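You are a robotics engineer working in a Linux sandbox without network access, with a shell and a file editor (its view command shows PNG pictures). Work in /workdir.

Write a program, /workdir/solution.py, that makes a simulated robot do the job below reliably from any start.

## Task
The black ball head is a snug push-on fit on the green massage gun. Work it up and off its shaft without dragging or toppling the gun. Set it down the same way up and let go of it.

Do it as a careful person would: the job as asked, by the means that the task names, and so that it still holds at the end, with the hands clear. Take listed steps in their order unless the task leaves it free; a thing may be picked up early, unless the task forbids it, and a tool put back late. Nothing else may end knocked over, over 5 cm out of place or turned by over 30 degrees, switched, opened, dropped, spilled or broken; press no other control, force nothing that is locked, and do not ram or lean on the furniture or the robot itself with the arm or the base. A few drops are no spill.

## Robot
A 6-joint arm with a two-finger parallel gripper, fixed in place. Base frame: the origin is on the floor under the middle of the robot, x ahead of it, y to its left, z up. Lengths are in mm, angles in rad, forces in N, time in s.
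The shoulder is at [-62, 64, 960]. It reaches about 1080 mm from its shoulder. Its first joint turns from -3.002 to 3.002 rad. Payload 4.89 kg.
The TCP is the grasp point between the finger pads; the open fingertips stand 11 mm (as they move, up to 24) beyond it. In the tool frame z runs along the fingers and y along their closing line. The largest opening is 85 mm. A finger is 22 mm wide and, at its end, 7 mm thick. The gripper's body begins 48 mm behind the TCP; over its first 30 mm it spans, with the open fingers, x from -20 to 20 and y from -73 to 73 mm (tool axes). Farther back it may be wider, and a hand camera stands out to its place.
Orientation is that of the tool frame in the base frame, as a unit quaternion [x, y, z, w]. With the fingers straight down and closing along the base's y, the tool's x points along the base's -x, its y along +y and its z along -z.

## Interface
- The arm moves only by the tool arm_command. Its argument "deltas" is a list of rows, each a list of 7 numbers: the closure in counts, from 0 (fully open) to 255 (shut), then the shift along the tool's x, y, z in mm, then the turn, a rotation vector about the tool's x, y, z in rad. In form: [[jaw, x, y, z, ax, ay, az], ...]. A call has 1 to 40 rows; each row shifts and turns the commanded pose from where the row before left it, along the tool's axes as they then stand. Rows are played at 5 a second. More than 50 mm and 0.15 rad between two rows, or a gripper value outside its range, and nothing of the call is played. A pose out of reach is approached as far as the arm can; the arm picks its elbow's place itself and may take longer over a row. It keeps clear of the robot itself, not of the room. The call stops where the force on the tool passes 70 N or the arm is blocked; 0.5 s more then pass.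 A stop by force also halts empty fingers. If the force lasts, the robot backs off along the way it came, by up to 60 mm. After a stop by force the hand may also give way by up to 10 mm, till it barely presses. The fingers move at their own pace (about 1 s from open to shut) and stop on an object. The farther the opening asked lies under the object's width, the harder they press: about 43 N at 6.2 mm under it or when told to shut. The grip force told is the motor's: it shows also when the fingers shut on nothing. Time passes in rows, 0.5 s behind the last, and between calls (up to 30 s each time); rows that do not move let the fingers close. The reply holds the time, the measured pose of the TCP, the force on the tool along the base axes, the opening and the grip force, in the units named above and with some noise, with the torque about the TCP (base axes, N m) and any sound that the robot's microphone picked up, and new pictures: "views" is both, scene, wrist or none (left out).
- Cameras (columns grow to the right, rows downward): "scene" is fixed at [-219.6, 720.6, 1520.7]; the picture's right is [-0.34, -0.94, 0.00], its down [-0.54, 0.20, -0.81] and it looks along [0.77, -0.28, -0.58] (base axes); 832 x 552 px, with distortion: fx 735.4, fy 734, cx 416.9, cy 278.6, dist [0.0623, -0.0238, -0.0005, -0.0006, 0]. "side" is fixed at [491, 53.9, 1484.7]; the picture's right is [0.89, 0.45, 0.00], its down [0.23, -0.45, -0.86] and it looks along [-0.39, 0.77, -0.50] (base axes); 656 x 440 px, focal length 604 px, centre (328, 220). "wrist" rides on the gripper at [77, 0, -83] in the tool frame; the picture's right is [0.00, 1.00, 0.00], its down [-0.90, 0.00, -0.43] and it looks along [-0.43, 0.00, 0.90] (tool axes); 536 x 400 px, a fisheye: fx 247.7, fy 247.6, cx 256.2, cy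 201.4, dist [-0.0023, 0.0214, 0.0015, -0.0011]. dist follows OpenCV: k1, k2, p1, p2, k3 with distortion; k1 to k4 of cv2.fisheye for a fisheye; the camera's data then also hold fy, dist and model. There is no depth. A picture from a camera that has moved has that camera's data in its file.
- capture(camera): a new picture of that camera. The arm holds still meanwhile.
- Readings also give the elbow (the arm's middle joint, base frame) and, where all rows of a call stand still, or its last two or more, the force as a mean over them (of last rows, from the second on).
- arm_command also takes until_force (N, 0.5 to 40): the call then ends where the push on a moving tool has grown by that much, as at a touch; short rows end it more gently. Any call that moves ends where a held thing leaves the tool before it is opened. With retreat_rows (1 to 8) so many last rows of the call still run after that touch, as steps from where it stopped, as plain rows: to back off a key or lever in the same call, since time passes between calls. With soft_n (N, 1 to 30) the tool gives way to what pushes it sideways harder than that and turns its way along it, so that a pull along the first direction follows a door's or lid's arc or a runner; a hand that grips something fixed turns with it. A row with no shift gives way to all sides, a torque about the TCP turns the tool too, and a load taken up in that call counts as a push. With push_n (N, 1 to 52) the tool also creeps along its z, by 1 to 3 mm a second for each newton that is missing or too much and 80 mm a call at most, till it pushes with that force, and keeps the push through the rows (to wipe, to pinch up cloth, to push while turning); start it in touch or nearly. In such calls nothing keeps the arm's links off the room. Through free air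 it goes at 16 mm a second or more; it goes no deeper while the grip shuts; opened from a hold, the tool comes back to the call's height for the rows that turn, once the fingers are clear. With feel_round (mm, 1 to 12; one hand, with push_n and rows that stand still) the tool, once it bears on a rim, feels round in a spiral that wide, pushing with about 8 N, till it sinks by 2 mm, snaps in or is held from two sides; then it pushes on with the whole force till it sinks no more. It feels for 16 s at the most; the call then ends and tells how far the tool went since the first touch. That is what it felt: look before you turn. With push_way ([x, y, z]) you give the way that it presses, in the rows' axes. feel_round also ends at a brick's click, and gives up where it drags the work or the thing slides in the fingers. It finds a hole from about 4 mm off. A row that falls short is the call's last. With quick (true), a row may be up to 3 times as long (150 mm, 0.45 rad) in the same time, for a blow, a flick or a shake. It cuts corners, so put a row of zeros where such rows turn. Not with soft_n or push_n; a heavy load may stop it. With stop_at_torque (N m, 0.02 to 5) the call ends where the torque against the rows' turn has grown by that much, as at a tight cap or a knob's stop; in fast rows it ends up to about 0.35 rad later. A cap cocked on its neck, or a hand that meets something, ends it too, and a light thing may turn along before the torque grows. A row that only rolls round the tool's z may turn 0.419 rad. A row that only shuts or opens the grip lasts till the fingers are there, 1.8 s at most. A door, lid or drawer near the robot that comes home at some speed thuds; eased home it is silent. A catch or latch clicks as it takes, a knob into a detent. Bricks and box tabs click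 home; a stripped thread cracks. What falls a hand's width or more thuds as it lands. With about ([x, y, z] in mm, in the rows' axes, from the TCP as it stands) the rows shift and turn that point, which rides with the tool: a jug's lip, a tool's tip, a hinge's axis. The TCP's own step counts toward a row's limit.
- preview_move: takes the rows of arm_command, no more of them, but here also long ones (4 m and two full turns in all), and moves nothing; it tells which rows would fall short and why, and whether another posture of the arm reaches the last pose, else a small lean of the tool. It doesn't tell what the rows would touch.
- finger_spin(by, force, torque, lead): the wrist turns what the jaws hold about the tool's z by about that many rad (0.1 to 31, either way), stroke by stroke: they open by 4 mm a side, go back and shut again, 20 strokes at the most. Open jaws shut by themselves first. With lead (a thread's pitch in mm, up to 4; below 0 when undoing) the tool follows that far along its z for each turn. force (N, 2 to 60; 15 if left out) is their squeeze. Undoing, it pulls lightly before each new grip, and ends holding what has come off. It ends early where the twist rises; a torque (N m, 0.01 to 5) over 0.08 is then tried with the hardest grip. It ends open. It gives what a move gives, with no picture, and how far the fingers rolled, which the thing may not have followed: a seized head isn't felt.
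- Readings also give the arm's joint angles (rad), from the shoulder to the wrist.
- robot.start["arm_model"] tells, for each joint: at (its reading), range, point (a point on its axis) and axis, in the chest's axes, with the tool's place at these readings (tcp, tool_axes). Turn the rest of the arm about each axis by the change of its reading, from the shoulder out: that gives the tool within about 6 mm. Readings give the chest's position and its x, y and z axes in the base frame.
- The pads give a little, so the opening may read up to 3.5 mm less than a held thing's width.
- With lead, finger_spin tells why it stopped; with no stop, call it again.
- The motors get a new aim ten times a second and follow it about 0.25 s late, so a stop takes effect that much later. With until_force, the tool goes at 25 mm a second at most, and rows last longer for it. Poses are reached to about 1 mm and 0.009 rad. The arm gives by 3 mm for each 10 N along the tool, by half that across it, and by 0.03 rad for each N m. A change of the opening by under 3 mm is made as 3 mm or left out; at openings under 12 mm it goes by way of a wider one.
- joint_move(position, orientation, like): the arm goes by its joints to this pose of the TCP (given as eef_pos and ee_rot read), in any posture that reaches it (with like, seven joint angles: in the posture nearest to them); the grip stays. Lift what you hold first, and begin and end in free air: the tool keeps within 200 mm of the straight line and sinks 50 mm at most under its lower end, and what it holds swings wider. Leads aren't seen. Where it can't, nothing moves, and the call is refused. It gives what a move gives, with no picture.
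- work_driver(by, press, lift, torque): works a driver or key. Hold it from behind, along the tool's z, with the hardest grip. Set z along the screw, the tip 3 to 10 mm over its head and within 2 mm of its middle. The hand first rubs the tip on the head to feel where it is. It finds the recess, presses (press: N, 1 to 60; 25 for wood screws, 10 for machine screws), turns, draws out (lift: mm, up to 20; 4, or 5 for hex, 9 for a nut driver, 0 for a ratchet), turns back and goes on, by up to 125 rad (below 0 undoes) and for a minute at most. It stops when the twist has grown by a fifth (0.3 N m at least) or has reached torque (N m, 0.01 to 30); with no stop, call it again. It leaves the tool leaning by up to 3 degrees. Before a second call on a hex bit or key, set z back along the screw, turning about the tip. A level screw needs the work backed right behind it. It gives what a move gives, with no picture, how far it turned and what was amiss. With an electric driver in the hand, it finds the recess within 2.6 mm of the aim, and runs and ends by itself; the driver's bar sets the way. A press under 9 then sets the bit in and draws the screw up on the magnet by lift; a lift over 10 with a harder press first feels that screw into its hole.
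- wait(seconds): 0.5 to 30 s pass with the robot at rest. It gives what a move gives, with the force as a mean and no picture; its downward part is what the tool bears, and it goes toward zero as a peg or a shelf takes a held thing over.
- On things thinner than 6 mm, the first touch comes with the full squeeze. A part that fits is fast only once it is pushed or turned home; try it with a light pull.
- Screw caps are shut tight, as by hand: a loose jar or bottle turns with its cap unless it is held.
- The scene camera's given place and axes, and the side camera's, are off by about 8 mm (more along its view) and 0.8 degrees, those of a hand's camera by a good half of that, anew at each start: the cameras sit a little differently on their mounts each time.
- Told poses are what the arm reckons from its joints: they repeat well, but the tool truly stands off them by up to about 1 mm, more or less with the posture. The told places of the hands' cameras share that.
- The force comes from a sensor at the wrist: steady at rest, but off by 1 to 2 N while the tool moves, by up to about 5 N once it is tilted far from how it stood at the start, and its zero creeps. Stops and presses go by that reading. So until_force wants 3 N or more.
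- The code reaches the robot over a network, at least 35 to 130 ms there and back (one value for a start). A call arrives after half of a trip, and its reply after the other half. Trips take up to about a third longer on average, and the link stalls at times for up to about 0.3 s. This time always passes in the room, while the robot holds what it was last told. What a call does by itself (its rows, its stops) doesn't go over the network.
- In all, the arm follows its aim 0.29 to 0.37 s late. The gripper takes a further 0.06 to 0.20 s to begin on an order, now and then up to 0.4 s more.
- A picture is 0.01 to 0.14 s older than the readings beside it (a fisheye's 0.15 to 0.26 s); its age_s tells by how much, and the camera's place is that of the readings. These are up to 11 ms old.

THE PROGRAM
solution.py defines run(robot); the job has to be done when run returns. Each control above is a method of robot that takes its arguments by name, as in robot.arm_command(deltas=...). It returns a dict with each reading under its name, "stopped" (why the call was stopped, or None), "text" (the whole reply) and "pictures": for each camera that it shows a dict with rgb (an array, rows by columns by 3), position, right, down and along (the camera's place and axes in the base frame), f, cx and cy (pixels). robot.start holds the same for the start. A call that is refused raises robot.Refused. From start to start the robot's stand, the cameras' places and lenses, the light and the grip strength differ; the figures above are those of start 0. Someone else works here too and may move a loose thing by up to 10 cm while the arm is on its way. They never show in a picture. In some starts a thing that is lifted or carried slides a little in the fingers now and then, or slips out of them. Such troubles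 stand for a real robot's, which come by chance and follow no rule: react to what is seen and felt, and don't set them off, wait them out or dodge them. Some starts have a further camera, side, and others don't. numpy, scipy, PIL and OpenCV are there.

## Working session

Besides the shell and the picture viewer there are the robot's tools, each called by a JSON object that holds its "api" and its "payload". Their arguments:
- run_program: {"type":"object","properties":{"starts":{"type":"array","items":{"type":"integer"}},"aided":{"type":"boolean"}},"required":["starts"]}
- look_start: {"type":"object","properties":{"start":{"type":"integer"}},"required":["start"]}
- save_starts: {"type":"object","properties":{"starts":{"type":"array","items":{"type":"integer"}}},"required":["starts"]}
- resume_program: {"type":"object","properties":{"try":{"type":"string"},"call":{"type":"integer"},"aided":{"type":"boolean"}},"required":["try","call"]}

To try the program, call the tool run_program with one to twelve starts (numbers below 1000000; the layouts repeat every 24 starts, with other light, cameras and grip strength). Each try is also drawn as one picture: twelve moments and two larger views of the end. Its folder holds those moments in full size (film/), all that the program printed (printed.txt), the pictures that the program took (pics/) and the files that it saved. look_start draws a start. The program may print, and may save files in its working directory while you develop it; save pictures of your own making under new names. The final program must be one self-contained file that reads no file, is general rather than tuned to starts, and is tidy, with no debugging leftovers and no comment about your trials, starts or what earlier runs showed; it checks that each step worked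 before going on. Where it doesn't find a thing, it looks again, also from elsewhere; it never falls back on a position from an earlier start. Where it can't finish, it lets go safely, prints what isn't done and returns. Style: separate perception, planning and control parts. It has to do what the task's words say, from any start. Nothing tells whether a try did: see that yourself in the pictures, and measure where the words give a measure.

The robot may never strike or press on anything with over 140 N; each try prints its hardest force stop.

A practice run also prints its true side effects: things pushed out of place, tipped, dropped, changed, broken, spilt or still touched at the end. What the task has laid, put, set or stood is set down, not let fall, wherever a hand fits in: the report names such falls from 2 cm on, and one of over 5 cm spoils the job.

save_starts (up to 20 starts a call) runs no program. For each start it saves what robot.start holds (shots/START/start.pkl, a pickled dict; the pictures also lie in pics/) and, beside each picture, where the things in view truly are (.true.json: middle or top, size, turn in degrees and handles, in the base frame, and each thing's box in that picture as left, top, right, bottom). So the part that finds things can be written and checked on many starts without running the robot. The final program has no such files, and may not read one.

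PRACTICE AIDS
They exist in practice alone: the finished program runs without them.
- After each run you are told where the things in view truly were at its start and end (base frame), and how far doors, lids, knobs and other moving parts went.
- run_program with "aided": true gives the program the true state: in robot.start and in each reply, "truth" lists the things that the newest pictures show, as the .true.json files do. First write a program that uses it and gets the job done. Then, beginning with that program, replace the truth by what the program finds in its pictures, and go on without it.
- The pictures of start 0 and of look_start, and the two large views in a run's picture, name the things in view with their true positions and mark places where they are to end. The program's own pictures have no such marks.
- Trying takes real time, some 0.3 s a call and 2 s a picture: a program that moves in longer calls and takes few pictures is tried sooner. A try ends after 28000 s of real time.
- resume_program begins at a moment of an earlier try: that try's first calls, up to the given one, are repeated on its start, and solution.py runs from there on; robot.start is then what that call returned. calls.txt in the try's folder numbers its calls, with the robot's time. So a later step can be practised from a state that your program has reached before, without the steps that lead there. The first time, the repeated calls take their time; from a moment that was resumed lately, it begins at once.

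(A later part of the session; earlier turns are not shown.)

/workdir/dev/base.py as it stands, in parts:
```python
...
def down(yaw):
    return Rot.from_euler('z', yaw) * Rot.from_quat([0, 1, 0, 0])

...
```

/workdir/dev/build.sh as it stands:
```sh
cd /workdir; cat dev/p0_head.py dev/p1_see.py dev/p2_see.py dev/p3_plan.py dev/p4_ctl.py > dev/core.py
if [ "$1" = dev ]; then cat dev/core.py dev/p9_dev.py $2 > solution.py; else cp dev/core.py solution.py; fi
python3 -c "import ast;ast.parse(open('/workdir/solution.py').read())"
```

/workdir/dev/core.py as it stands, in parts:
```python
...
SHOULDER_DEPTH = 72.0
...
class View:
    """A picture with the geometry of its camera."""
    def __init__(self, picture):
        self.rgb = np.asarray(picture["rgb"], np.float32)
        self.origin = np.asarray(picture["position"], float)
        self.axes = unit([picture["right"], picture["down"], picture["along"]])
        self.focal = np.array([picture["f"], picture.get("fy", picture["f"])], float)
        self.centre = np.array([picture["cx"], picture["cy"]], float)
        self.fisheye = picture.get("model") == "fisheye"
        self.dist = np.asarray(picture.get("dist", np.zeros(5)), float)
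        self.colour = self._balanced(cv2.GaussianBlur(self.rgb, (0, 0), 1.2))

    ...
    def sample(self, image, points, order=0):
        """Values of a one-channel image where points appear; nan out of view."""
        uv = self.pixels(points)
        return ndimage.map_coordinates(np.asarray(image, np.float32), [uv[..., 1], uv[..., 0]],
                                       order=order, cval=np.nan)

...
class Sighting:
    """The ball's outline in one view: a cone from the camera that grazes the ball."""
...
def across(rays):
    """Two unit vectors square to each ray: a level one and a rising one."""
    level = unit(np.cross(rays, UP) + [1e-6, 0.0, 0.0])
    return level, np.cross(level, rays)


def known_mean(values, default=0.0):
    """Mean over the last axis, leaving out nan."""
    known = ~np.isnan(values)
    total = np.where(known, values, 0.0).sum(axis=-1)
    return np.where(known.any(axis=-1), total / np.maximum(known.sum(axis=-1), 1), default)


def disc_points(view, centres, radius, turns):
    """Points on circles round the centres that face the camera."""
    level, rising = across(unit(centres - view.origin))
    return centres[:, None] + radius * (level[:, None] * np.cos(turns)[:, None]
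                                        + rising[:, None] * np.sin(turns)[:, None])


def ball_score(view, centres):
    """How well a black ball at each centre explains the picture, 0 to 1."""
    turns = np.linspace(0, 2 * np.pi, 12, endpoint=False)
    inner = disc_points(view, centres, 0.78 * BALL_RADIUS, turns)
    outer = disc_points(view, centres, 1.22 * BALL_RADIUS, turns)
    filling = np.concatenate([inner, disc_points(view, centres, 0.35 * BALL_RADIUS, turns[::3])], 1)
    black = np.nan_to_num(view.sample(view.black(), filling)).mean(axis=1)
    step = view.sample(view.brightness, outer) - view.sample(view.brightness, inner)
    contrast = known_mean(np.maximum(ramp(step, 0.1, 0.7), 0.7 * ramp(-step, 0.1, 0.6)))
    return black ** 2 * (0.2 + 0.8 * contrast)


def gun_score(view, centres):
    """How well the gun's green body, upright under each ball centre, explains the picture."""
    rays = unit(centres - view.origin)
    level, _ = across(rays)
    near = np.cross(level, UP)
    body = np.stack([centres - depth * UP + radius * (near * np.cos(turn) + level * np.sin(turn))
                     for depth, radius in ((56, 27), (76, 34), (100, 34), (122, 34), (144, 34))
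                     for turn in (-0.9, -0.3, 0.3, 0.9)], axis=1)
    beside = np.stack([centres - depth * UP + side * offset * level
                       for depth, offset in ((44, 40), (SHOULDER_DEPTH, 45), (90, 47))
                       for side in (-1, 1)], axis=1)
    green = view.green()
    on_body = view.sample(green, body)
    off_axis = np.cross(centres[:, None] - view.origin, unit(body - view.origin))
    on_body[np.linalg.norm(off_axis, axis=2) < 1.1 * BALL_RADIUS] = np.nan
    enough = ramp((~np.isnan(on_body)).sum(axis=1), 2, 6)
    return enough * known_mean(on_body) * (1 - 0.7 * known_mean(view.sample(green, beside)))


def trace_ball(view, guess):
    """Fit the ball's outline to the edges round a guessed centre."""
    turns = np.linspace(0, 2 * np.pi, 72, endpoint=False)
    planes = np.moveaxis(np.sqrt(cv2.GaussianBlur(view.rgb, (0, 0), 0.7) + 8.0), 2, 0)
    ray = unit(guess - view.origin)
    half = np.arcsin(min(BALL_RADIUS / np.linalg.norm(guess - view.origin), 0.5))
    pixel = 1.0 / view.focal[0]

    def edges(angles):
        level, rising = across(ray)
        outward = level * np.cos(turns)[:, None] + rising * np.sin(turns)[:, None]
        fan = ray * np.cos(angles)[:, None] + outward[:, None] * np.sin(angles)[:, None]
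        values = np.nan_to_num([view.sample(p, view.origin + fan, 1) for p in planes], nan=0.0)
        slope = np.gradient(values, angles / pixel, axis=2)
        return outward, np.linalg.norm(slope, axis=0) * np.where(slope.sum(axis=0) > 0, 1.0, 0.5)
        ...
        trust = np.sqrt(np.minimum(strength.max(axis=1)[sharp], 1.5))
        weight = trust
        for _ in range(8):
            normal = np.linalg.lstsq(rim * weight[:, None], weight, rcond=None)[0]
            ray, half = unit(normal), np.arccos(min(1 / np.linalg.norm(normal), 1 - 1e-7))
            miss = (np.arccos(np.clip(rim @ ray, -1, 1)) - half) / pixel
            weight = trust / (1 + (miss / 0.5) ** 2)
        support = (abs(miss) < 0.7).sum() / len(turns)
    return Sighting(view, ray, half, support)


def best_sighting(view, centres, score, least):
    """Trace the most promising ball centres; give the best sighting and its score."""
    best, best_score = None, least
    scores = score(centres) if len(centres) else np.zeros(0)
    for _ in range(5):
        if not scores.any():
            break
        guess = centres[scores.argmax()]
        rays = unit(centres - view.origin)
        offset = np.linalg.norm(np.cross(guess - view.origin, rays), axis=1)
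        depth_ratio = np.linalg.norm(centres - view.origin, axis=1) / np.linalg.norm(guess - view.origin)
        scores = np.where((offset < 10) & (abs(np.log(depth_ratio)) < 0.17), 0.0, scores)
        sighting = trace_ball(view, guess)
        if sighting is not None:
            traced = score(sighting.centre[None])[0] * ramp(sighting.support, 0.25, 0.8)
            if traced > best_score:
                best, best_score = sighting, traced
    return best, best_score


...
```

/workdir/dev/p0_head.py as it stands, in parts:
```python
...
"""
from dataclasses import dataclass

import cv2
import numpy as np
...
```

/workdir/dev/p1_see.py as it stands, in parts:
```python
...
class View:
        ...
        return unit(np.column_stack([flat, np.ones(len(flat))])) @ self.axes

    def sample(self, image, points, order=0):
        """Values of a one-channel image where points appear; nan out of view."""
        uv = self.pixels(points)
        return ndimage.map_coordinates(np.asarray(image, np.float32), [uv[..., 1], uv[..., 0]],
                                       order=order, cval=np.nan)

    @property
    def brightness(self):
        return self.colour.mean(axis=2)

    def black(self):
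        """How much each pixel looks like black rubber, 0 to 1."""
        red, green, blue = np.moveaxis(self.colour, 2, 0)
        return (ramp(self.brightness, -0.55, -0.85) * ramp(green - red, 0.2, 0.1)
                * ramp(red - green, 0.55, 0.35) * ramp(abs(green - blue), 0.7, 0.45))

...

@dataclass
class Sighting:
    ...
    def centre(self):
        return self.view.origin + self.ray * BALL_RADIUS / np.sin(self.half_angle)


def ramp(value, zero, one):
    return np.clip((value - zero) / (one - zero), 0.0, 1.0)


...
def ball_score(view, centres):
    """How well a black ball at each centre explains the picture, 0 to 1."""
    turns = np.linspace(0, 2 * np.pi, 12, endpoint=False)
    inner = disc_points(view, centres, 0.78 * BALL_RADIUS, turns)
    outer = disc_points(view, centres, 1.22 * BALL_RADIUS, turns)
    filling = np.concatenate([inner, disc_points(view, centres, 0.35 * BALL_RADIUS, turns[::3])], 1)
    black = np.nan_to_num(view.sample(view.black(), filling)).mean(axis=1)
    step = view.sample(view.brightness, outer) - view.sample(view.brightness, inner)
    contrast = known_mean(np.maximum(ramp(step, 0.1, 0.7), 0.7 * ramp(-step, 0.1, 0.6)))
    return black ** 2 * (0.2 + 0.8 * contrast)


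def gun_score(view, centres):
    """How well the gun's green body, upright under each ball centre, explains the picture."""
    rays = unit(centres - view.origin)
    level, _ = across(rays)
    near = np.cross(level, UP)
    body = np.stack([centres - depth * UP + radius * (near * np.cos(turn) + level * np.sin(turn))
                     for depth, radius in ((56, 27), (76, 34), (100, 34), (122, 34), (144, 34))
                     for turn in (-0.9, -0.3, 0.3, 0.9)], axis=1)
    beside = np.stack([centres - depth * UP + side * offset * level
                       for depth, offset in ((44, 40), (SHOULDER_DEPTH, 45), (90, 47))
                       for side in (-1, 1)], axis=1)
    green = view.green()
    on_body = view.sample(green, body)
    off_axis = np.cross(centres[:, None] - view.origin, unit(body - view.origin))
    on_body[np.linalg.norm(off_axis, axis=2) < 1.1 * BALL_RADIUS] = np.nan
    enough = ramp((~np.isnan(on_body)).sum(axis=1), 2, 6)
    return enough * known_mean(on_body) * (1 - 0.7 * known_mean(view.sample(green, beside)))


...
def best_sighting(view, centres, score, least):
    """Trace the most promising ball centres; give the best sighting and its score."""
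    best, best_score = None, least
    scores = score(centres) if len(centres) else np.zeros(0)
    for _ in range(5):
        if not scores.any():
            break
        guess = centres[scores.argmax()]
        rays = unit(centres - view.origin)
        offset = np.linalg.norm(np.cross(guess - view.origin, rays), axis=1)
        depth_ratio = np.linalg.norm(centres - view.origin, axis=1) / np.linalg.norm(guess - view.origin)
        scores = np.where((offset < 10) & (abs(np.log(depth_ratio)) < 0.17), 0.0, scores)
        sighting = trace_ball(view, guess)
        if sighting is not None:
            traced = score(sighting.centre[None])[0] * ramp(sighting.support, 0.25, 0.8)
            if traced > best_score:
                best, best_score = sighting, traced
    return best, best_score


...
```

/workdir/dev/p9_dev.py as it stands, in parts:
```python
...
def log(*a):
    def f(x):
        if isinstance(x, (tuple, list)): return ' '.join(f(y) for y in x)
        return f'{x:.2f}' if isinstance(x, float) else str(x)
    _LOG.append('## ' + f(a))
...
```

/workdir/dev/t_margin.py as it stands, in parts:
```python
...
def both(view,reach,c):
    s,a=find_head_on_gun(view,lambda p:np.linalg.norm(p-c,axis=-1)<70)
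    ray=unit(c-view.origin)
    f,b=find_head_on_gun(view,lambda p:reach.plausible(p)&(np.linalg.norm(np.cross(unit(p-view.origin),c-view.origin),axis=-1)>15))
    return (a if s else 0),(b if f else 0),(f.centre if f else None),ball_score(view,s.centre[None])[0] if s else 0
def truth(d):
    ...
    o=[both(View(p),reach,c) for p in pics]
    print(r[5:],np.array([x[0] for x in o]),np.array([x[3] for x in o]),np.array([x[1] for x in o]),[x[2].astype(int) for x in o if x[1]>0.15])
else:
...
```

View /workdir/dev/a.png

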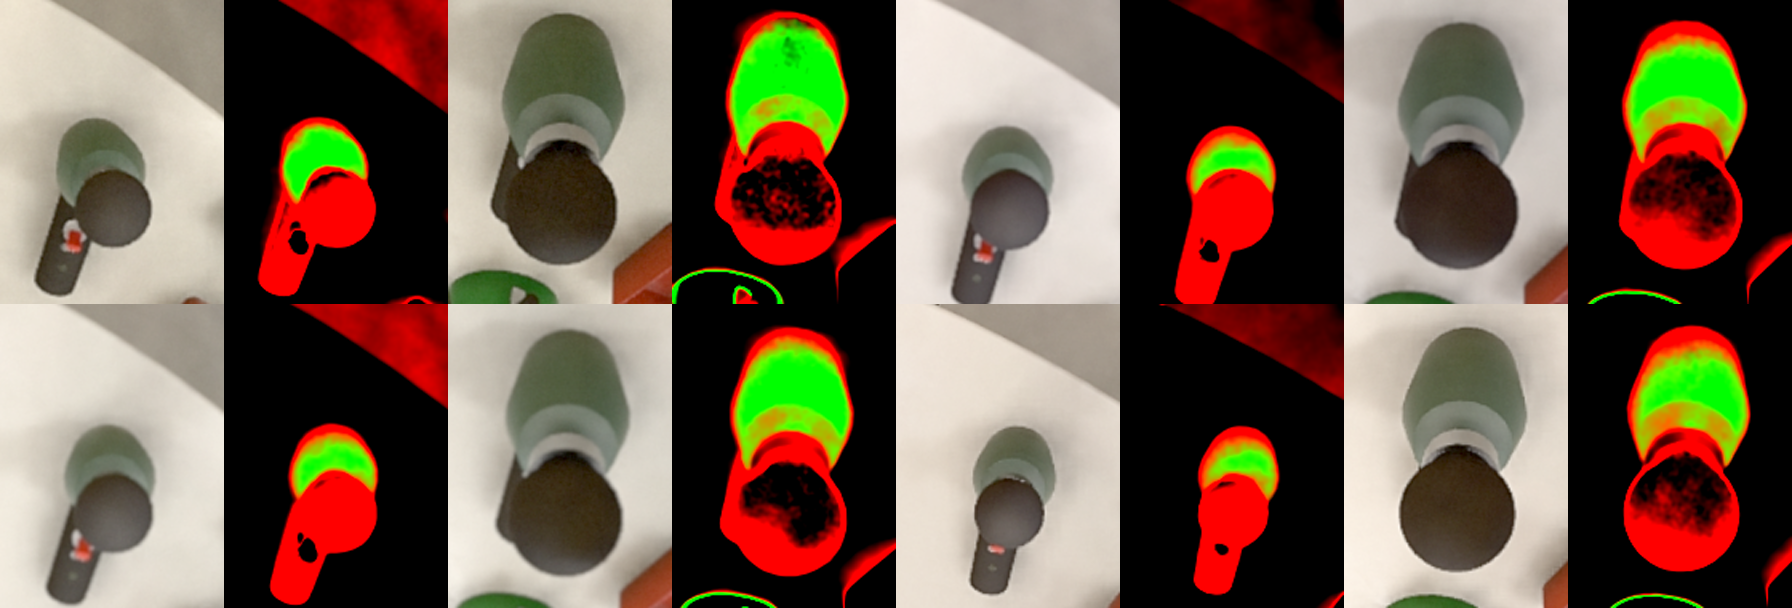

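```bash
cd /workdir && python3 - <<'EOF'
import re
s=open('dev/p1_see.py').read()
old=s[s.index('    def black(self):'):s.index('@dataclass')]
new='''    @cached_property
    def black(self):
        """How much each pixel looks like black rubber, 0 to 1."""
        red, green, blue = np.moveaxis(self.colour, 2, 0)
        hueless = (ramp(green - red, 0.2, 0.1) * ramp(red - green, 0.55, 0.35)
                   * ramp(abs(green - blue), 0.7, 0.45))
        deep_shade = ramp(red, -1.6, -2.0) * ramp(green - red, 0.25, 0.1)
        return np.maximum(ramp(self.brightness, -0.55, -0.85) * hueless, deep_shade)

    @cached_property
    def green(self):
        """How much each pixel looks like the gun's dull green, 0 to 1."""
        red, green, blue = np.moveaxis(self.colour, 2, 0)
        return (ramp(green - red, 0.02, 0.12) * ramp(green - red, 0.8, 0.55)
                * ramp(green - blue, -0.08, 0.02) * ramp(green - blue, 0.85, 0.65)
                * ramp(self.brightness, -0.2, -0.4))


'''
s=s.replace(old,new).replace('.black()','.black').replace('.green()','.green')
s=s.replace('''    @property
    def brightness''','''    @cached_property
    def brightness''').replace('ramp(sighting.support, 0.25, 0.8)','ramp(sighting.support, 0.3, 0.8)')
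open('dev/p1_see.py','w').write(s)
h=open('dev/p0_head.py').read().replace('from dataclasses import dataclass\n','from dataclasses import dataclass\nfrom functools import cached_property\n')
open('dev/p0_head.py','w').write(h)
t=open('dev/t_margin.py').read()
t=t.replace("return (a if s else 0),(b if f else 0),(f.centre if f else None),ball_score(view,s.centre[None])[0] if s else 0","""if f and np.linalg.norm(f.centre-c)<70: f=None
    return (a if s else 0),(b if f else 0),(np.append(f.centre,[100*f.support,100*ball_score(view,f.centre[None])[0]]) if f else None),s.support if s else 0""").replace('x[1]>0.15','x[1]>0.25')
open('dev/t_margin.py','w').write(t)
EOF
sh dev/build.sh dev; (python3 dev/t_margin.py w > /tmp/w.txt 2>&1 &) ; python3 dev/t_margin.py f > /tmp/f.txt 2>&1; sleep 10; sed 's/array//g' /tmp/w.txt /tmp/f.txt | tr -s ' '
```

```text
007_start1 [0. 0.33 0.9 0.86 0.68] [0. 0.68 0.93 0.88 0.71] [0 0 0 0 0] []
007_start15 [0.91 0.34 0.63 0.64 0.62] [0.85 0.85 0.88 0.92 0.86] [0.35 0.13 0. 0. 0. ] [([313, 878, 878, 59, 72])]
008_start10 [0. 0.63 0.76 0.84 0.69] [0. 0.97 0.88 0.85 0.71] [0 0 0 0 0] []
008_start11 [0.88 0.34 0.76 0.78 0.74] [0.82 0.74 0.9 0.94 0.81] [0. 0.15 0. 0. 0. ] []
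008_start12 [0.96 0.63 0.92 0.86 0.88] [0.82 0.75 0.93 0.99 0.79] [0.22 0. 0. 0. 0. ] []
008_start5 [0. 0.54 0.9 0.56 0.84] [0. 0.86 0.82 0.89 0.85] [0. 0.13 0. 0.16 0. ] []
008_start6 [0.18 0.47 0.76 0.73 0.74] [0.61 0.78 0.9 0.85 0.83] [0. 0. 0. 0.15 0.13] []
008_start7 [0.94 0.54 0.8 0.73 0.76] [0.82 0.96 0.9 0.83 0.82] [0.25 0.12 0. 0.11 0. ] [([382, 966, 756, 63, 73])]
008_start8 [0.31 0.59 0.8 0.43 0.71] [0.51 0.86 0.92 0.9 0.82] [0.13 0. 0. 0. 0. ] []
008_start9 [0.85 0.58 0.84 0.81 0.83] [0.74 0.82 0.88 0.96 0.83] [0.19 0. 0. 0. 0. ] []
009_start13 [0.51 0.62 0.97 0.55 0.77] [0.6 0.81 0.86 0.93 0.83] [0.27 0. 0. 0. 0. ] [([475, 810, 873, 52, 67])]
009_start14 [0.95 0.4 0.86 0.81 0.75] [0.82 0.67 0.94 0.94 0.75] [0. 0.14 0. 0.17 0. ] []
009_start16 [0. 0.49 0.83 0.79 0.71] [0. 0.81 0.9 0.88 0.75] [0. 0. 0. 0. 0.12] []
009_start17 [0.74 0.49 0.74 0.73 0.67] [0.75 0.93 0.88 0.9 0.78] [0.25 0. 0. 0. 0. ] [([396, 929, 802, 55, 72])]
009_start18 [0.53 0.63 0.89 0.94 0.87] [0.58 0.81 0.9 0.85 0.81] [0 0 0 0 0] []
009_start19 [0.91 0.53 0.88 0.82 0.83] [0.83 0.78 0.85 0.85 0.81] [0 0 0 0 0] []
009_start20 [0.66 0.38 0.75 0.82 0.73] [0.67 0.86 0.86 0.92 0.76] [0 0 0 0 0] []
009_start21 [0.93 0.34 0.85 0.71 0.59] [0.82 0.83 0.94 0.86 0.69] [0.51 0.1 0. 0. 0. ] [([318, 899, 840, 73, 71])]
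009_start22 [0.74 0.62 0.96 0.6 0.86] [0.71 0.76 0.9 0.83 0.81] [0.48 0. 0. 0. 0.13] [([572, 661, 923, 59, 81])]
009_start23 [0.79 0.43 0.84 0.78 0.76] [0.82 0.78 0.89 0.92 0.86] [0.45 0. 0. 0. 0. ] [([340, 872, 890, 65, 72])]
0 [0.93 0.73 0.11] [0. 0.35 0. ] [([313, 918, 805, 56, 74])]
1 [0.61 0.92 0. ] [0.24 0.23 0. ] []
2 [0.96 0.58 0. ] [0.16 0.24 0. ] []
3 [0.95 0.88 0. ] [0.31 0.25 0. ] [([-77, 932, 810, 51, 72])]
4 [0.73 0.95 0. ] [0. 0.15 0. ] []
5 [0.61 0.5 0. ] [0. 0.14 0. ] []
6 [0.83 0.82 0.18] [0.3 0.48 0. ] [([509, 634, 809, 52, 71]), ([138, 970, 728, 69, 70])]
7 [0.89 0.94 0.94] [0.19 0.24 0.25] [([382, 966, 756, 63, 73])]
8 [0.74 0.6 0.31] [0.22 0. 0.13] []
9 [0.89 0.93 0.85] [0. 0.3 0.19] [([527, 657, 849, 51, 70])]
10 [0.93 0.88 0. ] [0.13 0.15 0. ] []
11 [0.97 0.51 0.88] [0 0 0] []
12 [0.57 0.94 0.96] [0. 0. 0.22] []
13 [0.95 0.62 0.51] [0.17 0. 0.27] [([475, 810, 873, 52, 67])]
14 [0.7 0.82 0.95] [0. 0.16 0. ] []
15 [0.81 0.56 0.91] [0. 0.41 0.35] [([ 90, 1084, 737, 66, 73]), ([313, 878, 878, 59, 72])]
16 [0.94 0.87 0. ] [0 0 0] []
17 [0.77 0.85 0.74] [0.16 0. 0.25] [([396, 929, 802, 55, 72])]
18 [0.97 0.96 0.53] [0.13 0.1 0. ] []
19 [0.75 0.95 0.91] [0 0 0] []
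20 [0.84 0.96 0.66] [0.21 0.13 0. ] []
21 [0.5 0.86 0.93] [0.16 0.13 0.51] [([318, 899, 840, 73, 71])]
22 [0.73 0.81 0.74] [0. 0.16 0.48] [([572, 661, 923, 59, 81])]
23 [0.96 0.51 0.79] [0.1 0. 0.45] [([340, 872, 890, 65, 72])]
24 [0.77 0.68 0.99] [0 0 0] []
25 [0.93 0.93 0. ] [0.29 0.2 0.19] [([477, 909, 828, 54, 62])]
26 [0.79 0.65 0. ] [0.4 0.21 0. ] [([-38, 960, 708, 63, 71])]
27 [0.76 0.73 0. ] [0. 0.35 0. ] [([410, 663, 840, 54, 72])]
28 [0.69 0.89 0. ] [0 0 0] []
29 [0.87 0.76 0.17] [0.16 0. 0. ] []
30 [0.83 0.8 0. ] [0. 0.4 0. ] [([195, 898, 808, 61, 70])]
31 [0.95 0. 0.92] [0 0 0] []
32 [0.85 0.76 0.88] [0. 0.12 0.14] []
33 [0.78 0.86 0.81] [0.17 0.16 0. ] []
34 [0.89 0.8 0. ] [0.18 0.18 0.19] []
35 [0.73 0.86 0.88] [0.22 0.23 0. ] []
36 [0.58 0.73 0. ] [0.37 0.31 0.14] [([ 148, 1008, 833, 55, 72]), ([474, 777, 843, 51, 73])]
37 [0.82 0.63 0.91] [0.41 0. 0. ] [([130, 804, 764, 70, 72])]
38 [0.97 0.94 0. ] [0. 0. 0.11] []
39 [0.98 0.95 0.6 ] [0.36 0.37 0.48] [([387, 764, 855, 55, 71]), ([ 0, 927, 736, 62, 71]), ([345, 898, 887, 68, 75])]
```

```bash
cd /workdir && mkdir -p dev/old && cp dev/p?_*.py dev/old/ && python3 - <<'EOF'
import pickle
d=pickle.load(open('shots/0/start.pkl','rb'));print(d['arm_model']['range'])
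rec=pickle.load(open('runs/009_start22/rec.pkl','rb'))
for n,k,l in rec:
    if l.get('stopped'): print({a:b for a,b in l.items() if a not in('truth','pictures','text')})
EOF
cat > dev/p0_head.py <<'EOF'
"""Work the ball head off the massage gun and stand it on the counter.

Lengths are in mm, angles in rad, forces in N; places are in the base frame.
"""
from dataclasses import dataclass
from functools import cached_property
from itertools import product

import cv2
import numpy as np
from scipy import ndimage
from scipy.optimize import least_squares
from scipy.spatial.transform import Rotation

UP = np.array([0.0, 0.0, 1.0])

# The head is a ball on a short stem, whose end is its foot.
BALL_RADIUS = 22.0
STEM_RADIUS = 14.0
FOOT_DEPTH = 32.0       # from the middle of the ball to the foot
LYING_DIP = 0.27        # slope of the stem when the head lies on its side

BODY_RADIUS = 34.0
GUN_HEIGHT = 154.0      # from the counter to the middle of the ball on the gun
PISTON_TRAVEL = 8.0

OPEN, SHUT = 0, 255
GRIP_LEAN = 0.3         # outward lean of the fingers, which adds reach
GUN_GRIP = 4.0          # the ball's middle lies this far beyond the TCP
COUNTER_GRIP = 9.0      # the same on the counter, which the fingertips must clear
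PULL = 4.2              # well under the gun's weight, so that it stays down
TOUCH = 4.0
REACH_MARGIN = 20.0
ROUNDS = 6


class Trouble(Exception):
    """The job cannot go on."""


def unit(v):
    v = np.asarray(v, float)
    return v / np.maximum(np.linalg.norm(v, axis=-1, keepdims=True), 1e-9)


def distance(a, b):
    return np.linalg.norm(a - b, axis=-1)


def at_height(place, height):
    return np.array([place[0], place[1], height])


EOF
python3 - <<'EOF'
s=open('/workdir/dev/p1_see.py').read()
s=s.replace('''        self.rgb = np.asarray(picture["rgb"], np.float32)
''','''        self.picture = picture
        self.rgb = np.asarray(picture["rgb"], np.float32)
''')
s=s.replace('((44, 40), (SHOULDER_DEPTH, 45), (90, 47))','((44, 40), (72, 45), (90, 47))')
s=s.replace('''    half = np.arcsin(min(BALL_RADIUS / np.linalg.norm(guess - view.origin), 0.5))
''','''    half = np.arcsin(min(BALL_RADIUS / distance(guess, view.origin), 0.5))
''')
s=s.replace('''    return Sighting(view, ray, half, support)
''','''    eaten_by_blur = 0.4 * pixel
    return Sighting(view, ray, half + eaten_by_blur, support)
''')
i=s.index('def best_sighting')
s=s[:i]+'''def best_sighting(view, centres, score):
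    """Trace the most promising ball centres; give the best sighting and its score."""
    best, best_score = None, 0.15
    scores = score(centres) if len(centres) else np.zeros(0)
    rays, ranges = unit(centres - view.origin), distance(centres, view.origin)
    for _ in range(5):
        if not scores.any():
            break
        pick = scores.argmax()
        alike = ((distance(rays, rays[pick]) * ranges[pick] < 10)
                 & (abs(np.log(ranges / ranges[pick])) < 0.17))
        scores = np.where(alike, 0.0, scores)
        sighting = trace_ball(view, centres[pick])
        if sighting is not None:
            traced = score(sighting.centre[None])[0] * ramp(sighting.support, 0.3, 0.8)
            if traced > best_score:
                best, best_score = sighting, traced
    return best, best_score


def find_head(view, plausible, counter):
    """Sighting and score of the ball, on the gun or loose on the counter if that is mapped."""
    def loose(points):
        return counter.could_bear(points) if counter else np.zeros(len(points), bool)

    def score(points):
        setting = np.maximum(gun_score(view, points), loose(points))
        return ball_score(view, points) * setting * plausible(points)

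    rows, columns = np.nonzero(view.black[::4, ::4] > 0.5)
    if len(rows) == 0:
        return None, 0.0
    rays = view.rays(4 * np.column_stack([columns, rows]))
    centres = []
    for length in np.geomspace(100, 1700, 36):
        points = view.origin + length * rays
        points = points[plausible(points)]
        body = points - 85 * UP + BODY_RADIUS * unit((view.origin - points) * [1, 1, 0])
        centres.append(points[(view.sample(view.green, body) > 0.3) | loose(points)])
    return best_sighting(view, np.concatenate(centres), score)


def ball_is_at(view, ball):
    """Whether the picture shows the ball where it is thought to be."""
    sighting = trace_ball(view, ball)
    return (sighting is not None and sighting.support > 0.4
            and distance(sighting.centre, ball) < 12
            and np.linalg.norm(np.cross(sighting.ray, ball - view.origin)) < 4)


def lying_stem(views, ball):
    """Direction from the middle of a lying head to its foot, where all views show black."""
    headings = np.linspace(0, 2 * np.pi, 120, endpoint=False)
    stems = unit(np.column_stack([np.cos(headings), np.sin(headings),
                                  np.full(len(headings), -np.tan(LYING_DIP))]))
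    foot = circle_points(ball + (FOOT_DEPTH - 2) * stems, stems, STEM_RADIUS - 2, 12)
    darkness = sum(known_mean(ramp(view.sample(view.brightness, foot, 1), -0.5, -1.2))
                   for view in views)
    return stems[ndimage.gaussian_filter1d(darkness, 2, mode="wrap").argmax()]


'''
old=s[s.index('def disc_points'):s.index('    black = np.nan_to_num')]
s=s.replace(old,'''def circle_points(centres, axes, radius, count):
    """Points on a circle round each centre, square to its axis."""
    turns = np.linspace(0, 2 * np.pi, count, endpoint=False)[:, None]
    level, rising = across(axes)
    return centres[:, None] + radius * (level[:, None] * np.cos(turns)
                                        + rising[:, None] * np.sin(turns))


def ball_score(view, centres):
    """How well a black ball at each centre explains the picture, 0 to 1."""
    rays = unit(centres - view.origin)
    core, inner, outer = (circle_points(centres, rays, share * BALL_RADIUS, count)
                          for share, count in ((0.35, 4), (0.78, 12), (1.22, 12)))
    filling = np.concatenate([inner, core], axis=1)
''')
open('/workdir/dev/p1_see.py','w').write(s)
EOF
cat > dev/p2_see.py <<'EOF'
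class HandCamera:
    """Corrects the told pose of the hand camera for how it sits on its mount."""

    def __init__(self):
        self.shift = np.zeros(3)
        self.turn = np.zeros(3)
        self.doubt = 1.0

    def view(self, picture):
        view = View(picture)
        view.origin = view.origin + self.shift @ view.axes
        view.axes = Rotation.from_rotvec(self.turn).as_matrix().T @ view.axes
        return view

    def triangulate(self, sightings):
        """The ball's centre, fitted together with the mount; None if the sightings disagree."""
        def residuals(x):
            centre, shift, turn, blur = x[:3], x[3:6], x[6:9], x[9]
            misses, sizes = [], []
            for s in sightings:
                to_ball = s.view.axes @ (centre - s.view.origin) - shift
                ray = Rotation.from_rotvec(turn).apply(s.view.axes @ s.ray)
                misses.append(np.cross(ray, to_ball))
                half = np.arcsin(min(BALL_RADIUS / np.linalg.norm(to_ball), 1.0))
                sizes.append((half - s.half_angle) * s.view.focal[0] - blur)
            return np.concatenate([np.ravel(misses) / 0.4, np.array(sizes) / 0.3, [blur / 0.5],
                                   shift / (3.0 * self.doubt), turn / (0.006 * self.doubt)])

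        start = np.concatenate([sightings[-1].centre, np.zeros(7)])
        fit = least_squares(residuals, start, x_scale=[1] * 6 + [0.005] * 3 + [1])
        if abs(fit.fun).max() > 5:
            return None
        self.shift = self.shift + fit.x[3:6]
        self.turn = self.turn + fit.x[6:9]
        self.doubt = 0.2
        return fit.x[:3]


def bare_counter(view):
    """Mask of the pixels that show nothing but the pale counter."""
    grey = view.brightness
    slope = np.hypot(cv2.Sobel(grey, cv2.CV_32F, 1, 0), cv2.Sobel(grey, cv2.CV_32F, 0, 1)) / 8
    return (grey > -0.42) & (np.ptp(view.colour, axis=2) < 0.2) & (slope < 0.025)


def spot_is_bare(view, spot):
    """Whether the counter round a spot shows bare."""
    offsets = np.moveaxis(np.mgrid[-30:31:3, -30:31:3, 0:1], 0, -1).reshape(-1, 3)
    points = spot + offsets[np.linalg.norm(offsets, axis=1) <= 30]
    return known_mean(view.sample(bare_counter(view), points)) > 0.85


class CounterMap:
    """Top view of the counter round a place: where it is bare and where things stand."""
    CELL = 4.0
    HALF = 90

    def __init__(self, views, middle):
        self.height = middle[2]
        self.corner = middle - self.CELL * self.HALF * np.array([1, 1, 0])
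        size = 2 * self.HALF + 1
        self.points = self.corner + self.CELL * np.moveaxis(np.mgrid[:size, :size, :1][..., 0], 0, -1)
        seen = [view.sample(ndimage.binary_erosion(bare_counter(view)), self.points) for view in views]
        labels, _ = ndimage.label(ndimage.binary_opening(np.any(np.array(seen) > 0.5, axis=0)))
        nearby = labels[distance(self.points, middle) < 110]
        if not nearby.any():
            raise Trouble("no bare counter is in sight")
        bare = labels == np.bincount(nearby[nearby > 0]).argmax()
        outline = cv2.convexHull(cv2.findNonZero(bare.astype(np.uint8)))
        counter = cv2.fillConvexPoly(np.zeros(bare.shape, np.uint8), outline, 1)
        self._to_edge = self.CELL * ndimage.distance_transform_edt(np.pad(counter, 1))[1:-1, 1:-1]
        self._to_thing = self.CELL * ndimage.distance_transform_edt(bare | (self._to_edge < 12))

    def _look_up(self, grid, points):
        index = np.moveaxis((points - self.corner)[..., :2] / self.CELL, -1, 0)
        return ndimage.map_coordinates(grid, index, order=1, mode="nearest")

    def to_edge(self, points):
        """Level distance from points to the counter's edge; zero beyond it."""
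        return self._look_up(self._to_edge, points)

    def to_thing(self, points):
        """Level distance from points to the nearest thing on the counter."""
        return self._look_up(self._to_thing, points)

    def is_under(self, points):
        """Whether points lie over the counter, no higher than the head on the gun."""
        rise = points[..., 2] - self.height
        return (self.to_edge(points) > self.CELL) & (rise > 0) & (rise < GUN_HEIGHT + 40)

    def could_bear(self, points):
        """Whether a ball at these centres would rest on counter that was bare."""
        return (abs(points[..., 2] - self.height - 27) < 22) & (self.to_thing(points) > 4)


EOF
cat > dev/p3_plan.py <<'EOF'
# ------------------------------------------------------------------ planning

FINGERS_DOWN = Rotation.from_quat([0.0, 1.0, 0.0, 0.0])

# Spheres (x, y, z, radius in the tool frame) round the fingertips, the hand and its camera.
HAND = np.array([[7, 26, 18, 5], [7, -26, 18, 5], [-7, 26, 18, 5], [-7, -26, 18, 5],
                 [0, 44, -8, 16], [0, -44, -8, 16], [0, 48, -55, 28], [0, -48, -55, 28],
                 [0, 0, -100, 48], [77, 0, -88, 34]], float)


def yawed(angle):
    return Rotation.from_rotvec(angle * UP)


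def leaning(heading, lean, turn):
    """Fingers down but pointing along a heading by lean, then turned about their axis.

    With no turn the camera is on the side that the fingers point away from.
    """
    return yawed(heading) * Rotation.from_rotvec([0, -lean, 0]) * yawed(turn) * FINGERS_DOWN


class Reach:
    """The arm's reach, from the lengths in its model."""

    def __init__(self, start):
        model, chest = start["arm_model"], np.array(start["chest axes"], float)
        point = np.array(start["chest position"]) + np.array(model["point"]) @ chest
        tcp = np.array(start["chest position"]) + np.array(model["tcp"]) @ chest
        axis = np.array(model["axis"]) @ chest
        wrist = point[6] + axis[6] * ((point[5] - point[6]) @ axis[6])
        upper, fore, self.wrist_link = (
            np.linalg.norm(np.cross(b - a, axis[1]))
            for a, b in ((point[1], point[3]), (point[3], point[4]), (point[4], wrist)))
        self.base = point[0]
        self.stretch = upper + fore
        self.hand_length = distance(tcp, wrist)
        self.side_offset = (wrist - self.base) @ axis[1]

    def allows(self, tcp, rotation):
        """Whether the arm reaches these poses without stretching out."""
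        along = rotation.apply(UP)
        wrist = tcp - self.hand_length * along - self.base
        radius = np.maximum(np.linalg.norm(wrist[..., :2], axis=-1), abs(self.side_offset) + 1)
        swing = np.arctan2(wrist[..., 1], wrist[..., 0]) - np.arcsin(self.side_offset / radius)
        normal = np.stack([-np.sin(swing), np.cos(swing), 0 * swing], axis=-1)
        elbow_end = wrist - self.wrist_link * unit(np.cross(along, normal))
        return np.linalg.norm(np.cross(elbow_end, normal), axis=-1) < self.stretch - REACH_MARGIN

    def contains(self, points):
        """Whether points lie in the arm's working space."""
        offset = points - self.base
        return ((np.linalg.norm(offset, axis=-1) < self.stretch + 330)
                & (np.linalg.norm(offset[..., :2], axis=-1) > 250) & (abs(offset[..., 2]) < 400))

    def bearing(self, point):
        return np.arctan2(point[1] - self.base[1], point[0] - self.base[0])

    def downward(self, place, turn=0.0, lean=0.0):
        """Fingers down and leaning outward, by as much more as it takes to reach a place."""
        options = [leaning(self.bearing(place), tilt, turn) for tilt in np.arange(lean, 0.9, 0.05)]
        return next((option for option in options if self.allows(place, option)), options[-1])


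def hand_room(counter, places, rotation):
    """Least level gap between the hand at these places and the things on the counter."""
    centres = places[..., None, :] + rotation.apply(HAND[:, :3])
    return (counter.to_thing(centres) - HAND[:, 3]).min(axis=-1)


def hand_drop(rotation):
    """How far the hand's lowest point is under the TCP."""
    return (HAND[:, 3] - rotation.apply(HAND[:, :3])[:, 2]).max()


def choose_spot(counter, reach, rotation, start, avoid):
    """A roomy place on the counter for the held head, and the hand's orientation there.

    That differs from the given orientation only by a turn about the vertical.
    """
    spots = counter.points[::2, ::2].reshape(-1, 3)
    usable = (counter.to_edge(spots) > 45) & (counter.to_thing(spots) > 36)
    for bad in avoid:
        usable &= distance(spots, bad) > 50
    spots = spots[usable]
    carried = spots + (start[2] - counter.height) * UP
    appeal = 0.25 * np.minimum(counter.to_edge(spots), 110) - 0.08 * distance(carried, start)
    best, best_merit = None, -np.inf
    for turn in np.linspace(-3.0, 3.0, 31):
        turned = yawed(turn) * rotation
        room = hand_room(counter, spots, turned)
        merit = np.where((room > 4) & reach.allows(carried, turned),
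                         appeal + np.minimum(room, 30) - 8 * abs(turn), -np.inf)
        if merit.max(initial=-np.inf) > best_merit:
            best, best_merit = (spots[merit.argmax()], turned), merit.max()
    if best is None:
        raise Trouble("there is no free place for the head")
    return best


def plan_pick(counter, reach, ball, stem, travel_height):
    """The hand's orientations to pick up a loose head and to put it down again.

    The fingers close across the stem. Where no grip lets them stand the head
    up, they lay it down with the stem pointing outward, where one does.
    """
    tipped = Rotation.align_vectors([stem], [-UP])[0]
    outward = reach.bearing(ball)
    best, best_merit = None, -np.inf
    for heading, lean, turn in product(np.linspace(-np.pi, np.pi, 48, endpoint=False),
                                       np.arange(0.0, 2.2, 0.1), (0.0, np.pi)):
        upright = leaning(heading, lean, turn)
        pick = tipped * upright
        along = pick.apply(UP)
        grip = ball - COUNTER_GRIP * along
        if (along[2] > -0.68 or hand_drop(pick) > grip[2] - counter.height - 2
                or not reach.allows(at_height(grip, travel_height), pick)):
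            continue
        room = hand_room(counter, grip, pick)
        stands = lean < 0.85
        twist = (leaning(outward, 0.0, 0.0).inv() * pick).magnitude()
        merit = min(room, 15) + 100 * stands - 10 * along[2] - 6 * lean - twist
        if room > 0 and merit > best_merit:
            laid = yawed(outward - np.arctan2(stem[1], stem[0])) * pick
            best, best_merit = (pick, upright if stands else laid), merit
    if best is None:
        raise Trouble("the head lies where the fingers cannot take it")
    return best


EOF
cat > dev/p4_ctl.py <<'EOF'
# ------------------------------------------------------------------- control

class Arm:
    """Moves the tool to absolute poses and keeps track of the commanded one."""

    def __init__(self, robot):
        self.robot = robot
        self.reply = robot.start
        self.jaw = OPEN
        self.aim, self.aim_rotation = self.place, self.orientation

    @property
    def place(self):
        return np.array(self.reply["eef_pos"], float)

    @property
    def orientation(self):
        return Rotation.from_quat(self.reply["ee_rot"])

    @property
    def upward_force(self):
        return (self.reply.get("mean force") or self.reply["ft_force"])[2]

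    @property
    def holds_ball(self):
        return (self.jaw == SHUT and self.reply["grip_force"] > 10
                and abs(self.reply["gripper_width"] - 2 * BALL_RADIUS) < 10)

    def follow(self, poses, rest=0, **options):
        """Play one row for each pose, then rest rows; False if the arm did not get there."""
        rows = []
        for place, rotation in poses + [poses[-1]] * rest:
            back = self.aim_rotation.inv()
            rows.append([self.jaw, *back.apply(place - self.aim).tolist(),
                         *(back * rotation).as_rotvec().tolist()])
            self.aim, self.aim_rotation = place, rotation
        for first in range(0, len(rows), 40):
            self.reply = self.robot.arm_command(deltas=rows[first:first + 40], views="none", **options)
            if self.reply["stopped"]:
                break
        arrived = (not self.reply["stopped"] and distance(self.place, self.aim) < 5
                   and (self.orientation.inv() * self.aim_rotation).magnitude() < 0.04)
        if not arrived:
            self.aim, self.aim_rotation = self.place, self.orientation
        return arrived

    def move(self, place, rotation=None, step=25.0, rest=2, **options):
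        """Go straight to a pose in rows of at most step."""
        start, start_rotation = self.aim, self.aim_rotation
        turn = np.zeros(3) if rotation is None else (start_rotation.inv() * rotation).as_rotvec()
        count = int(max(distance(place, start) / step, np.linalg.norm(turn) / 0.13)) + 1
        poses = [(start + share * (place - start), start_rotation * Rotation.from_rotvec(share * turn))
                 for share in np.arange(1, count + 1) / count]
        return self.follow(poses, rest, **options)

    def feel_to(self, height, step):
        """Go straight up or down; False if a touch stops the tool on its way."""
        return self.move(at_height(self.aim, height), step=step, until_force=TOUCH)

    def stay(self, rows=4):
        self.follow([(self.aim, self.aim_rotation)] * rows)

    def set_jaw(self, jaw):
        self.jaw = jaw
        self.stay(8)

    def rock(self, axis, pivot, angle):
        """Tip the tool twice to either side about an axis through a pivot."""
        tips = [Rotation.from_rotvec(share * angle * axis)
                for share in [0.5, 1, 0.5, 0, -0.5, -1, -0.5, 0] * 2]
        self.follow([(pivot + tip.apply(self.aim - pivot), tip * self.aim_rotation)
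                     for tip in tips], rest=4)


class Eyes:
    """Carries the hand camera about to find the head and to map the counter."""

    def __init__(self, robot, arm, reach):
        self.robot, self.arm, self.reach = robot, arm, reach
        self.home = arm.place
        self.camera = HandCamera()
        self.fixed_cameras = [name for name in robot.start["pictures"] if name != "wrist"]
        self.counter = None

    def picture(self, camera):
        return self.robot.capture(camera=camera)["pictures"][camera]

    def hand_view(self):
        return self.camera.view(self.picture("wrist"))

    def look_from(self, place, turn=0.0, lean=0.0):
        self.arm.move(place, self.reach.downward(place, turn, lean))
        return self.hand_view()

    def looks(self):
        """Sets of views to search, from one viewpoint after another."""
        if self.counter is None:
            yield [View(self.robot.start["pictures"][name]) for name in self.fixed_cameras]
            base = self.reach.base
            places = [base + yawed(swing).apply(self.home - base) for swing in (0, -0.5, 0.5, 0)]
        else:
            places = [self.arm.aim + [120 * x, 120 * y, 0]
                      for x, y in ((0, 0), (-1, 0), (0, 1), (1, 0), (0, -1))]
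        for place in places:
            yield [self.look_from(place)]
            yield [View(self.picture(name)) for name in self.fixed_cameras]

    def track(self, guess, viewpoints):
        """Sightings of the head from above it, at each height, turn and lean that shows it."""
        sightings = []
        for height, turn, lean in viewpoints:
            view = self.look_from(at_height(guess, height), turn, lean)
            within = 45 if sightings else 170
            sighting, _ = find_head(view, lambda p: distance(p, guess) < within, self.counter)
            if sighting is not None:
                sightings.append(sighting)
                guess = sighting.centre
        return sightings

    def survey(self, guess):
        """The ball's centre and the views that agree on it, or None.

        Till the counter's height is known, the hand stays up until two views confirm the guess.
        """
        far = []
        if self.counter is None:
            high = max(self.home[2], guess[2] + 140)
            far = self.track(guess, [(high, 0.0, 0.0), (high, -1.4, 0.0)])
            if len(far) < 2:
                return None
            guess = far[-1].centre
        top = self.counter.height + GUN_HEIGHT if self.counter else guess[2]
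        near = self.track(guess, [(top + 85, -1.4, 0.0), (top + 85, 1.4, 0.0), (top + 60, 0.0, GRIP_LEAN)])
        ball = self.camera.triangulate(far + near) if len(near) >= 2 else None
        if ball is None:
            return None
        views = [self.camera.view(sighting.view.picture) for sighting in far + near]
        if ball[2] > top - 40:
            height = self.counter.height if self.counter else ball[2] - GUN_HEIGHT
            self.counter = CounterMap(views, at_height(ball, height))
        return ball, views

    def locate_head(self):
        """The ball's centre and the views that show it."""
        plausible = self.counter.is_under if self.counter else self.reach.contains
        for views in self.looks():
            found = [find_head(view, plausible, self.counter) for view in views]
            sighting, _ = max(found, key=lambda pair: pair[1], default=(None, 0.0))
            surveyed = sighting and self.survey(sighting.centre)
            if surveyed:
                return surveyed
        raise Trouble("the head is nowhere in sight")


class Job:
    """The steps of the task, each with its check."""

    def __init__(self, robot):
        self.arm = Arm(robot)
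        self.reach = Reach(robot.start)
        self.eyes = Eyes(robot, self.arm, self.reach)
        self.left_to_do = "taking the head off the gun and setting it down"
        self.grip_pose = None
        self.free_force = 0.0

    @property
    def counter(self):
        return self.eyes.counter

    @property
    def travel_height(self):
        return self.counter.height + GUN_HEIGHT + 45

    @property
    def pull(self):
        return self.free_force - self.arm.upward_force

    def grasp(self, ball, rotation, depth):
        """Come down on the ball, checking that it is still there, and close the fingers."""
        arm = self.arm
        grip = ball - depth * rotation.apply(UP)
        self.grip_pose = grip, rotation
        if not arm.move(at_height(grip, arm.aim[2]), rotation):
            return False
        for height in (grip[2] + 45, grip[2]):
            if not (arm.feel_to(height, 5) and ball_is_at(self.eyes.hand_view(), ball)):
                return False
        arm.stay()
        self.free_force = arm.upward_force
        arm.set_jaw(SHUT)
        return arm.holds_ball

    def work_off(self):
        """Rock the head up its shaft under a light pull; True once it hangs free."""
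        arm = self.arm
        axis = unit(np.cross(arm.aim_rotation.apply([0, 1, 0]), UP))
        taut_height = arm.aim[2] + PISTON_TRAVEL
        arm.move(arm.aim + (PISTON_TRAVEL - 1.5) * UP, step=2, rest=4)
        rocks = 0
        for _ in range(50):
            if not arm.holds_ball:
                break
            if self.pull > 2.2:
                taut_height = arm.aim[2]
                arm.rock(axis, arm.aim - 25 * UP, np.clip(0.008 * rocks, 0.05, 0.1))
                rocks += 1
            elif arm.aim[2] > taut_height + 5:
                if arm.feel_to(self.travel_height, 1.5):
                    return arm.holds_ball
                taut_height = arm.aim[2]
            arm.move(arm.aim + np.clip(0.3 * (PULL - self.pull), -1.5, 1.5) * UP, rest=4)
        return False

    def take_from_gun(self, ball):
        """Gives the hand's orientation that holds the head upright, or None."""
        rotation = self.reach.downward(at_height(ball, self.travel_height), lean=GRIP_LEAN)
        return rotation if self.grasp(ball, rotation, GUN_GRIP) and self.work_off() else None

    def take_from_counter(self, ball, stem):
        """Gives the hand's orientation to put the head down in, or None."""
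        pick, put = plan_pick(self.counter, self.reach, ball, stem, self.travel_height)
        if self.grasp(ball, pick, COUNTER_GRIP):
            self.arm.move(at_height(self.arm.aim, self.travel_height), step=12)
        return put if self.arm.holds_ball else None

    def touch_down(self, expected):
        """Lower the head; True once two touches show that it rests near the expected height."""
        arm = self.arm
        if arm.aim[2] > expected + 25:
            arm.feel_to(expected + 25, 5)
        last_touch = np.inf
        for _ in range(5):
            if not arm.holds_ball or arm.feel_to(expected - 18, 1):
                break
            if last_touch - arm.place[2] < 1.5:
                return arm.holds_ball and arm.place[2] < expected + 16
            last_touch = arm.place[2]
        return False

    def set_down(self, rotation):
        """Rest the head on a free place and open the fingers; False if it is lost on the way."""
        arm = self.arm
        tried = []
        while len(tried) < 4:
            spot, turned = choose_spot(self.counter, self.reach, rotation, arm.aim, tried)
            tried.append(spot)
            if (arm.move(at_height(spot, self.travel_height), turned, step=18)
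                    and spot_is_bare(self.eyes.hand_view(), spot)
                    and self.touch_down(spot[2] + FOOT_DEPTH + GUN_GRIP)):
                arm.set_jaw(OPEN)
                return True
            arm.stay()
            if not arm.holds_ball:
                return False
            arm.move(at_height(arm.aim, self.travel_height), step=12)
        raise Trouble("no place on the counter took the head")

    def let_go(self):
        """Put a head that is still held back where it was, open the fingers and lift them clear."""
        arm = self.arm
        if arm.holds_ball:
            grip, rotation = self.grip_pose
            arm.move(at_height(grip, arm.aim[2]), rotation, step=18)
            self.touch_down(grip[2])
        if arm.jaw != OPEN:
            arm.set_jaw(OPEN)
        if self.counter:
            arm.move(at_height(arm.aim, max(arm.aim[2], self.travel_height + 15)), step=15)

    def do(self):
        """Take the head from wherever it is, until it is seen standing where it was set down."""
        gun_top, was_set_down = None, False
        for _ in range(ROUNDS):
            ball, views = self.eyes.locate_head()
            rise = ball[2] - self.counter.height
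            standing = abs(rise - FOOT_DEPTH) < 5
            if standing and was_set_down:
                self.left_to_do = "leaving the gun as it stood"
                if max(gun_score(view, gun_top[None])[0] for view in views) < 0.2:
                    raise Trouble("the head stands on the counter, but the gun is not in its place")
                return
            if rise > GUN_HEIGHT - 40:
                gun_top = ball
                rotation = self.take_from_gun(ball)
            else:
                self.left_to_do = "standing the head up on the counter"
                rotation = self.take_from_counter(ball, -UP if standing else lying_stem(views, ball))
            was_set_down = rotation is not None and self.set_down(rotation)
            self.let_go()
        raise Trouble("the tries are used up")


def run(robot):
    job = Job(robot)
    try:
        job.do()
    except (Trouble, robot.Refused) as trouble:
        job.let_go()
        print(f"Not done: {job.left_to_do} ({trouble}).")
    else:
        print("Done: the head is off the gun and stands upright on the counter.")
EOF
cat >> dev/p9_dev.py <<'EOF'

def _spy(owner, name, show):
    inner = getattr(owner, name) if owner else globals()[name]
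    def outer(*a, **k):
        r = inner(*a, **k); log(name, show(r, *a)); return r
    if owner: setattr(owner, name, outer)
    else: globals()[name] = outer
def _rv(r): return np.round(100 * r.apply(UP)), np.round(100 * r.apply([1, 0, 0]))
_spy(None, 'find_head', lambda r, *a: (float(r[1]), r[0] and (float(r[0].support), r[0].centre)))
def _bia(r, view, ball):
    s = trace_ball(view, ball)
    return r, s and (float(s.support), float(distance(s.centre, ball)), float(np.linalg.norm(np.cross(s.ray, ball - view.origin))))
_spy(None, 'ball_is_at', _bia)
_spy(None, 'lying_stem', lambda r, *a: float(np.degrees(np.arctan2(r[1], r[0]))))
_spy(None, 'spot_is_bare', lambda r, *a: r)
_spy(None, 'choose_spot', lambda r, c, *a: (r[0], _rv(r[1]), float(c.to_edge(r[0][None])[0]), float(hand_room(c, r[0], r[1]))))
_spy(None, 'plan_pick', lambda r, *a: (_rv(r[0]), _rv(r[1])))
_spy(None, 'least_squares', lambda r, *a: (r.x[:6], float(abs(r.fun).max()), float(r.x[9])))
_spy(Job, 'work_off', lambda r, *a: r)
_spy(Job, 'touch_down', lambda r, j, e: (r, float(j.arm.place[2] - e)))
_spy(Arm, 'rock', lambda r, *a: '')
EOF
sh dev/build.sh dev && python3 -c "
import scipy;print(scipy.__version__)
import importlib.util,sys
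exec(open('/workdir/dev/core.py').read())
print(Rotation.align_vectors([unit([1,0,-0.27])],[-UP])[0].as_rotvec(), Rotation.align_vectors([-UP],[-UP])[0].as_rotvec())"
```

```text
[[-2.96706, 2.96706], [-1.65806, 1.95477], [0.0, 0.0], [0.03491, 2.86234], [-1.15192, 4.76475], [-2.96706, 2.96706], [-3.05433, 3.05433]]
{'stopped': "stopped in row 28: the force on the tool changed by as much as was asked; the commanded pose now lies on the row's line, as far along as the tool got", 'clock': 109.0, 'eef_pos': [528.1, 575.1, 895.9], 'ee_rot': [0.953, -0.264, -0.144, -0.039], 'ft_force': [0.3, 0.3, 0.1], 'ft_torque': [0.0, 0.04, 0.04], 'gripper_width': 43.5, 'grip_force': 42.8, 'joint angles': [0.616, 0.716, 0.0, 1.223, 1.812, 1.297, -2.004], 'elbow': [283.9, 166.9, 1280.9], "joints allow a turn about the tool's z of": [5.061, -1.047], 'chest position': [0.1, -0.1, 960.0], 'chest axes': [[1.0, 0.0, 0.0], [0.0, 1.0, 0.0], [0.0, 0.0, 1.0]], 'stopped in row 28': "the force on the tool changed by as much as was asked; the commanded pose now lies on the row's line, as far along as the tool got"}
1.16.1
[ 0.         -1.30708449  0.        ] [0. 0. 0.]
```

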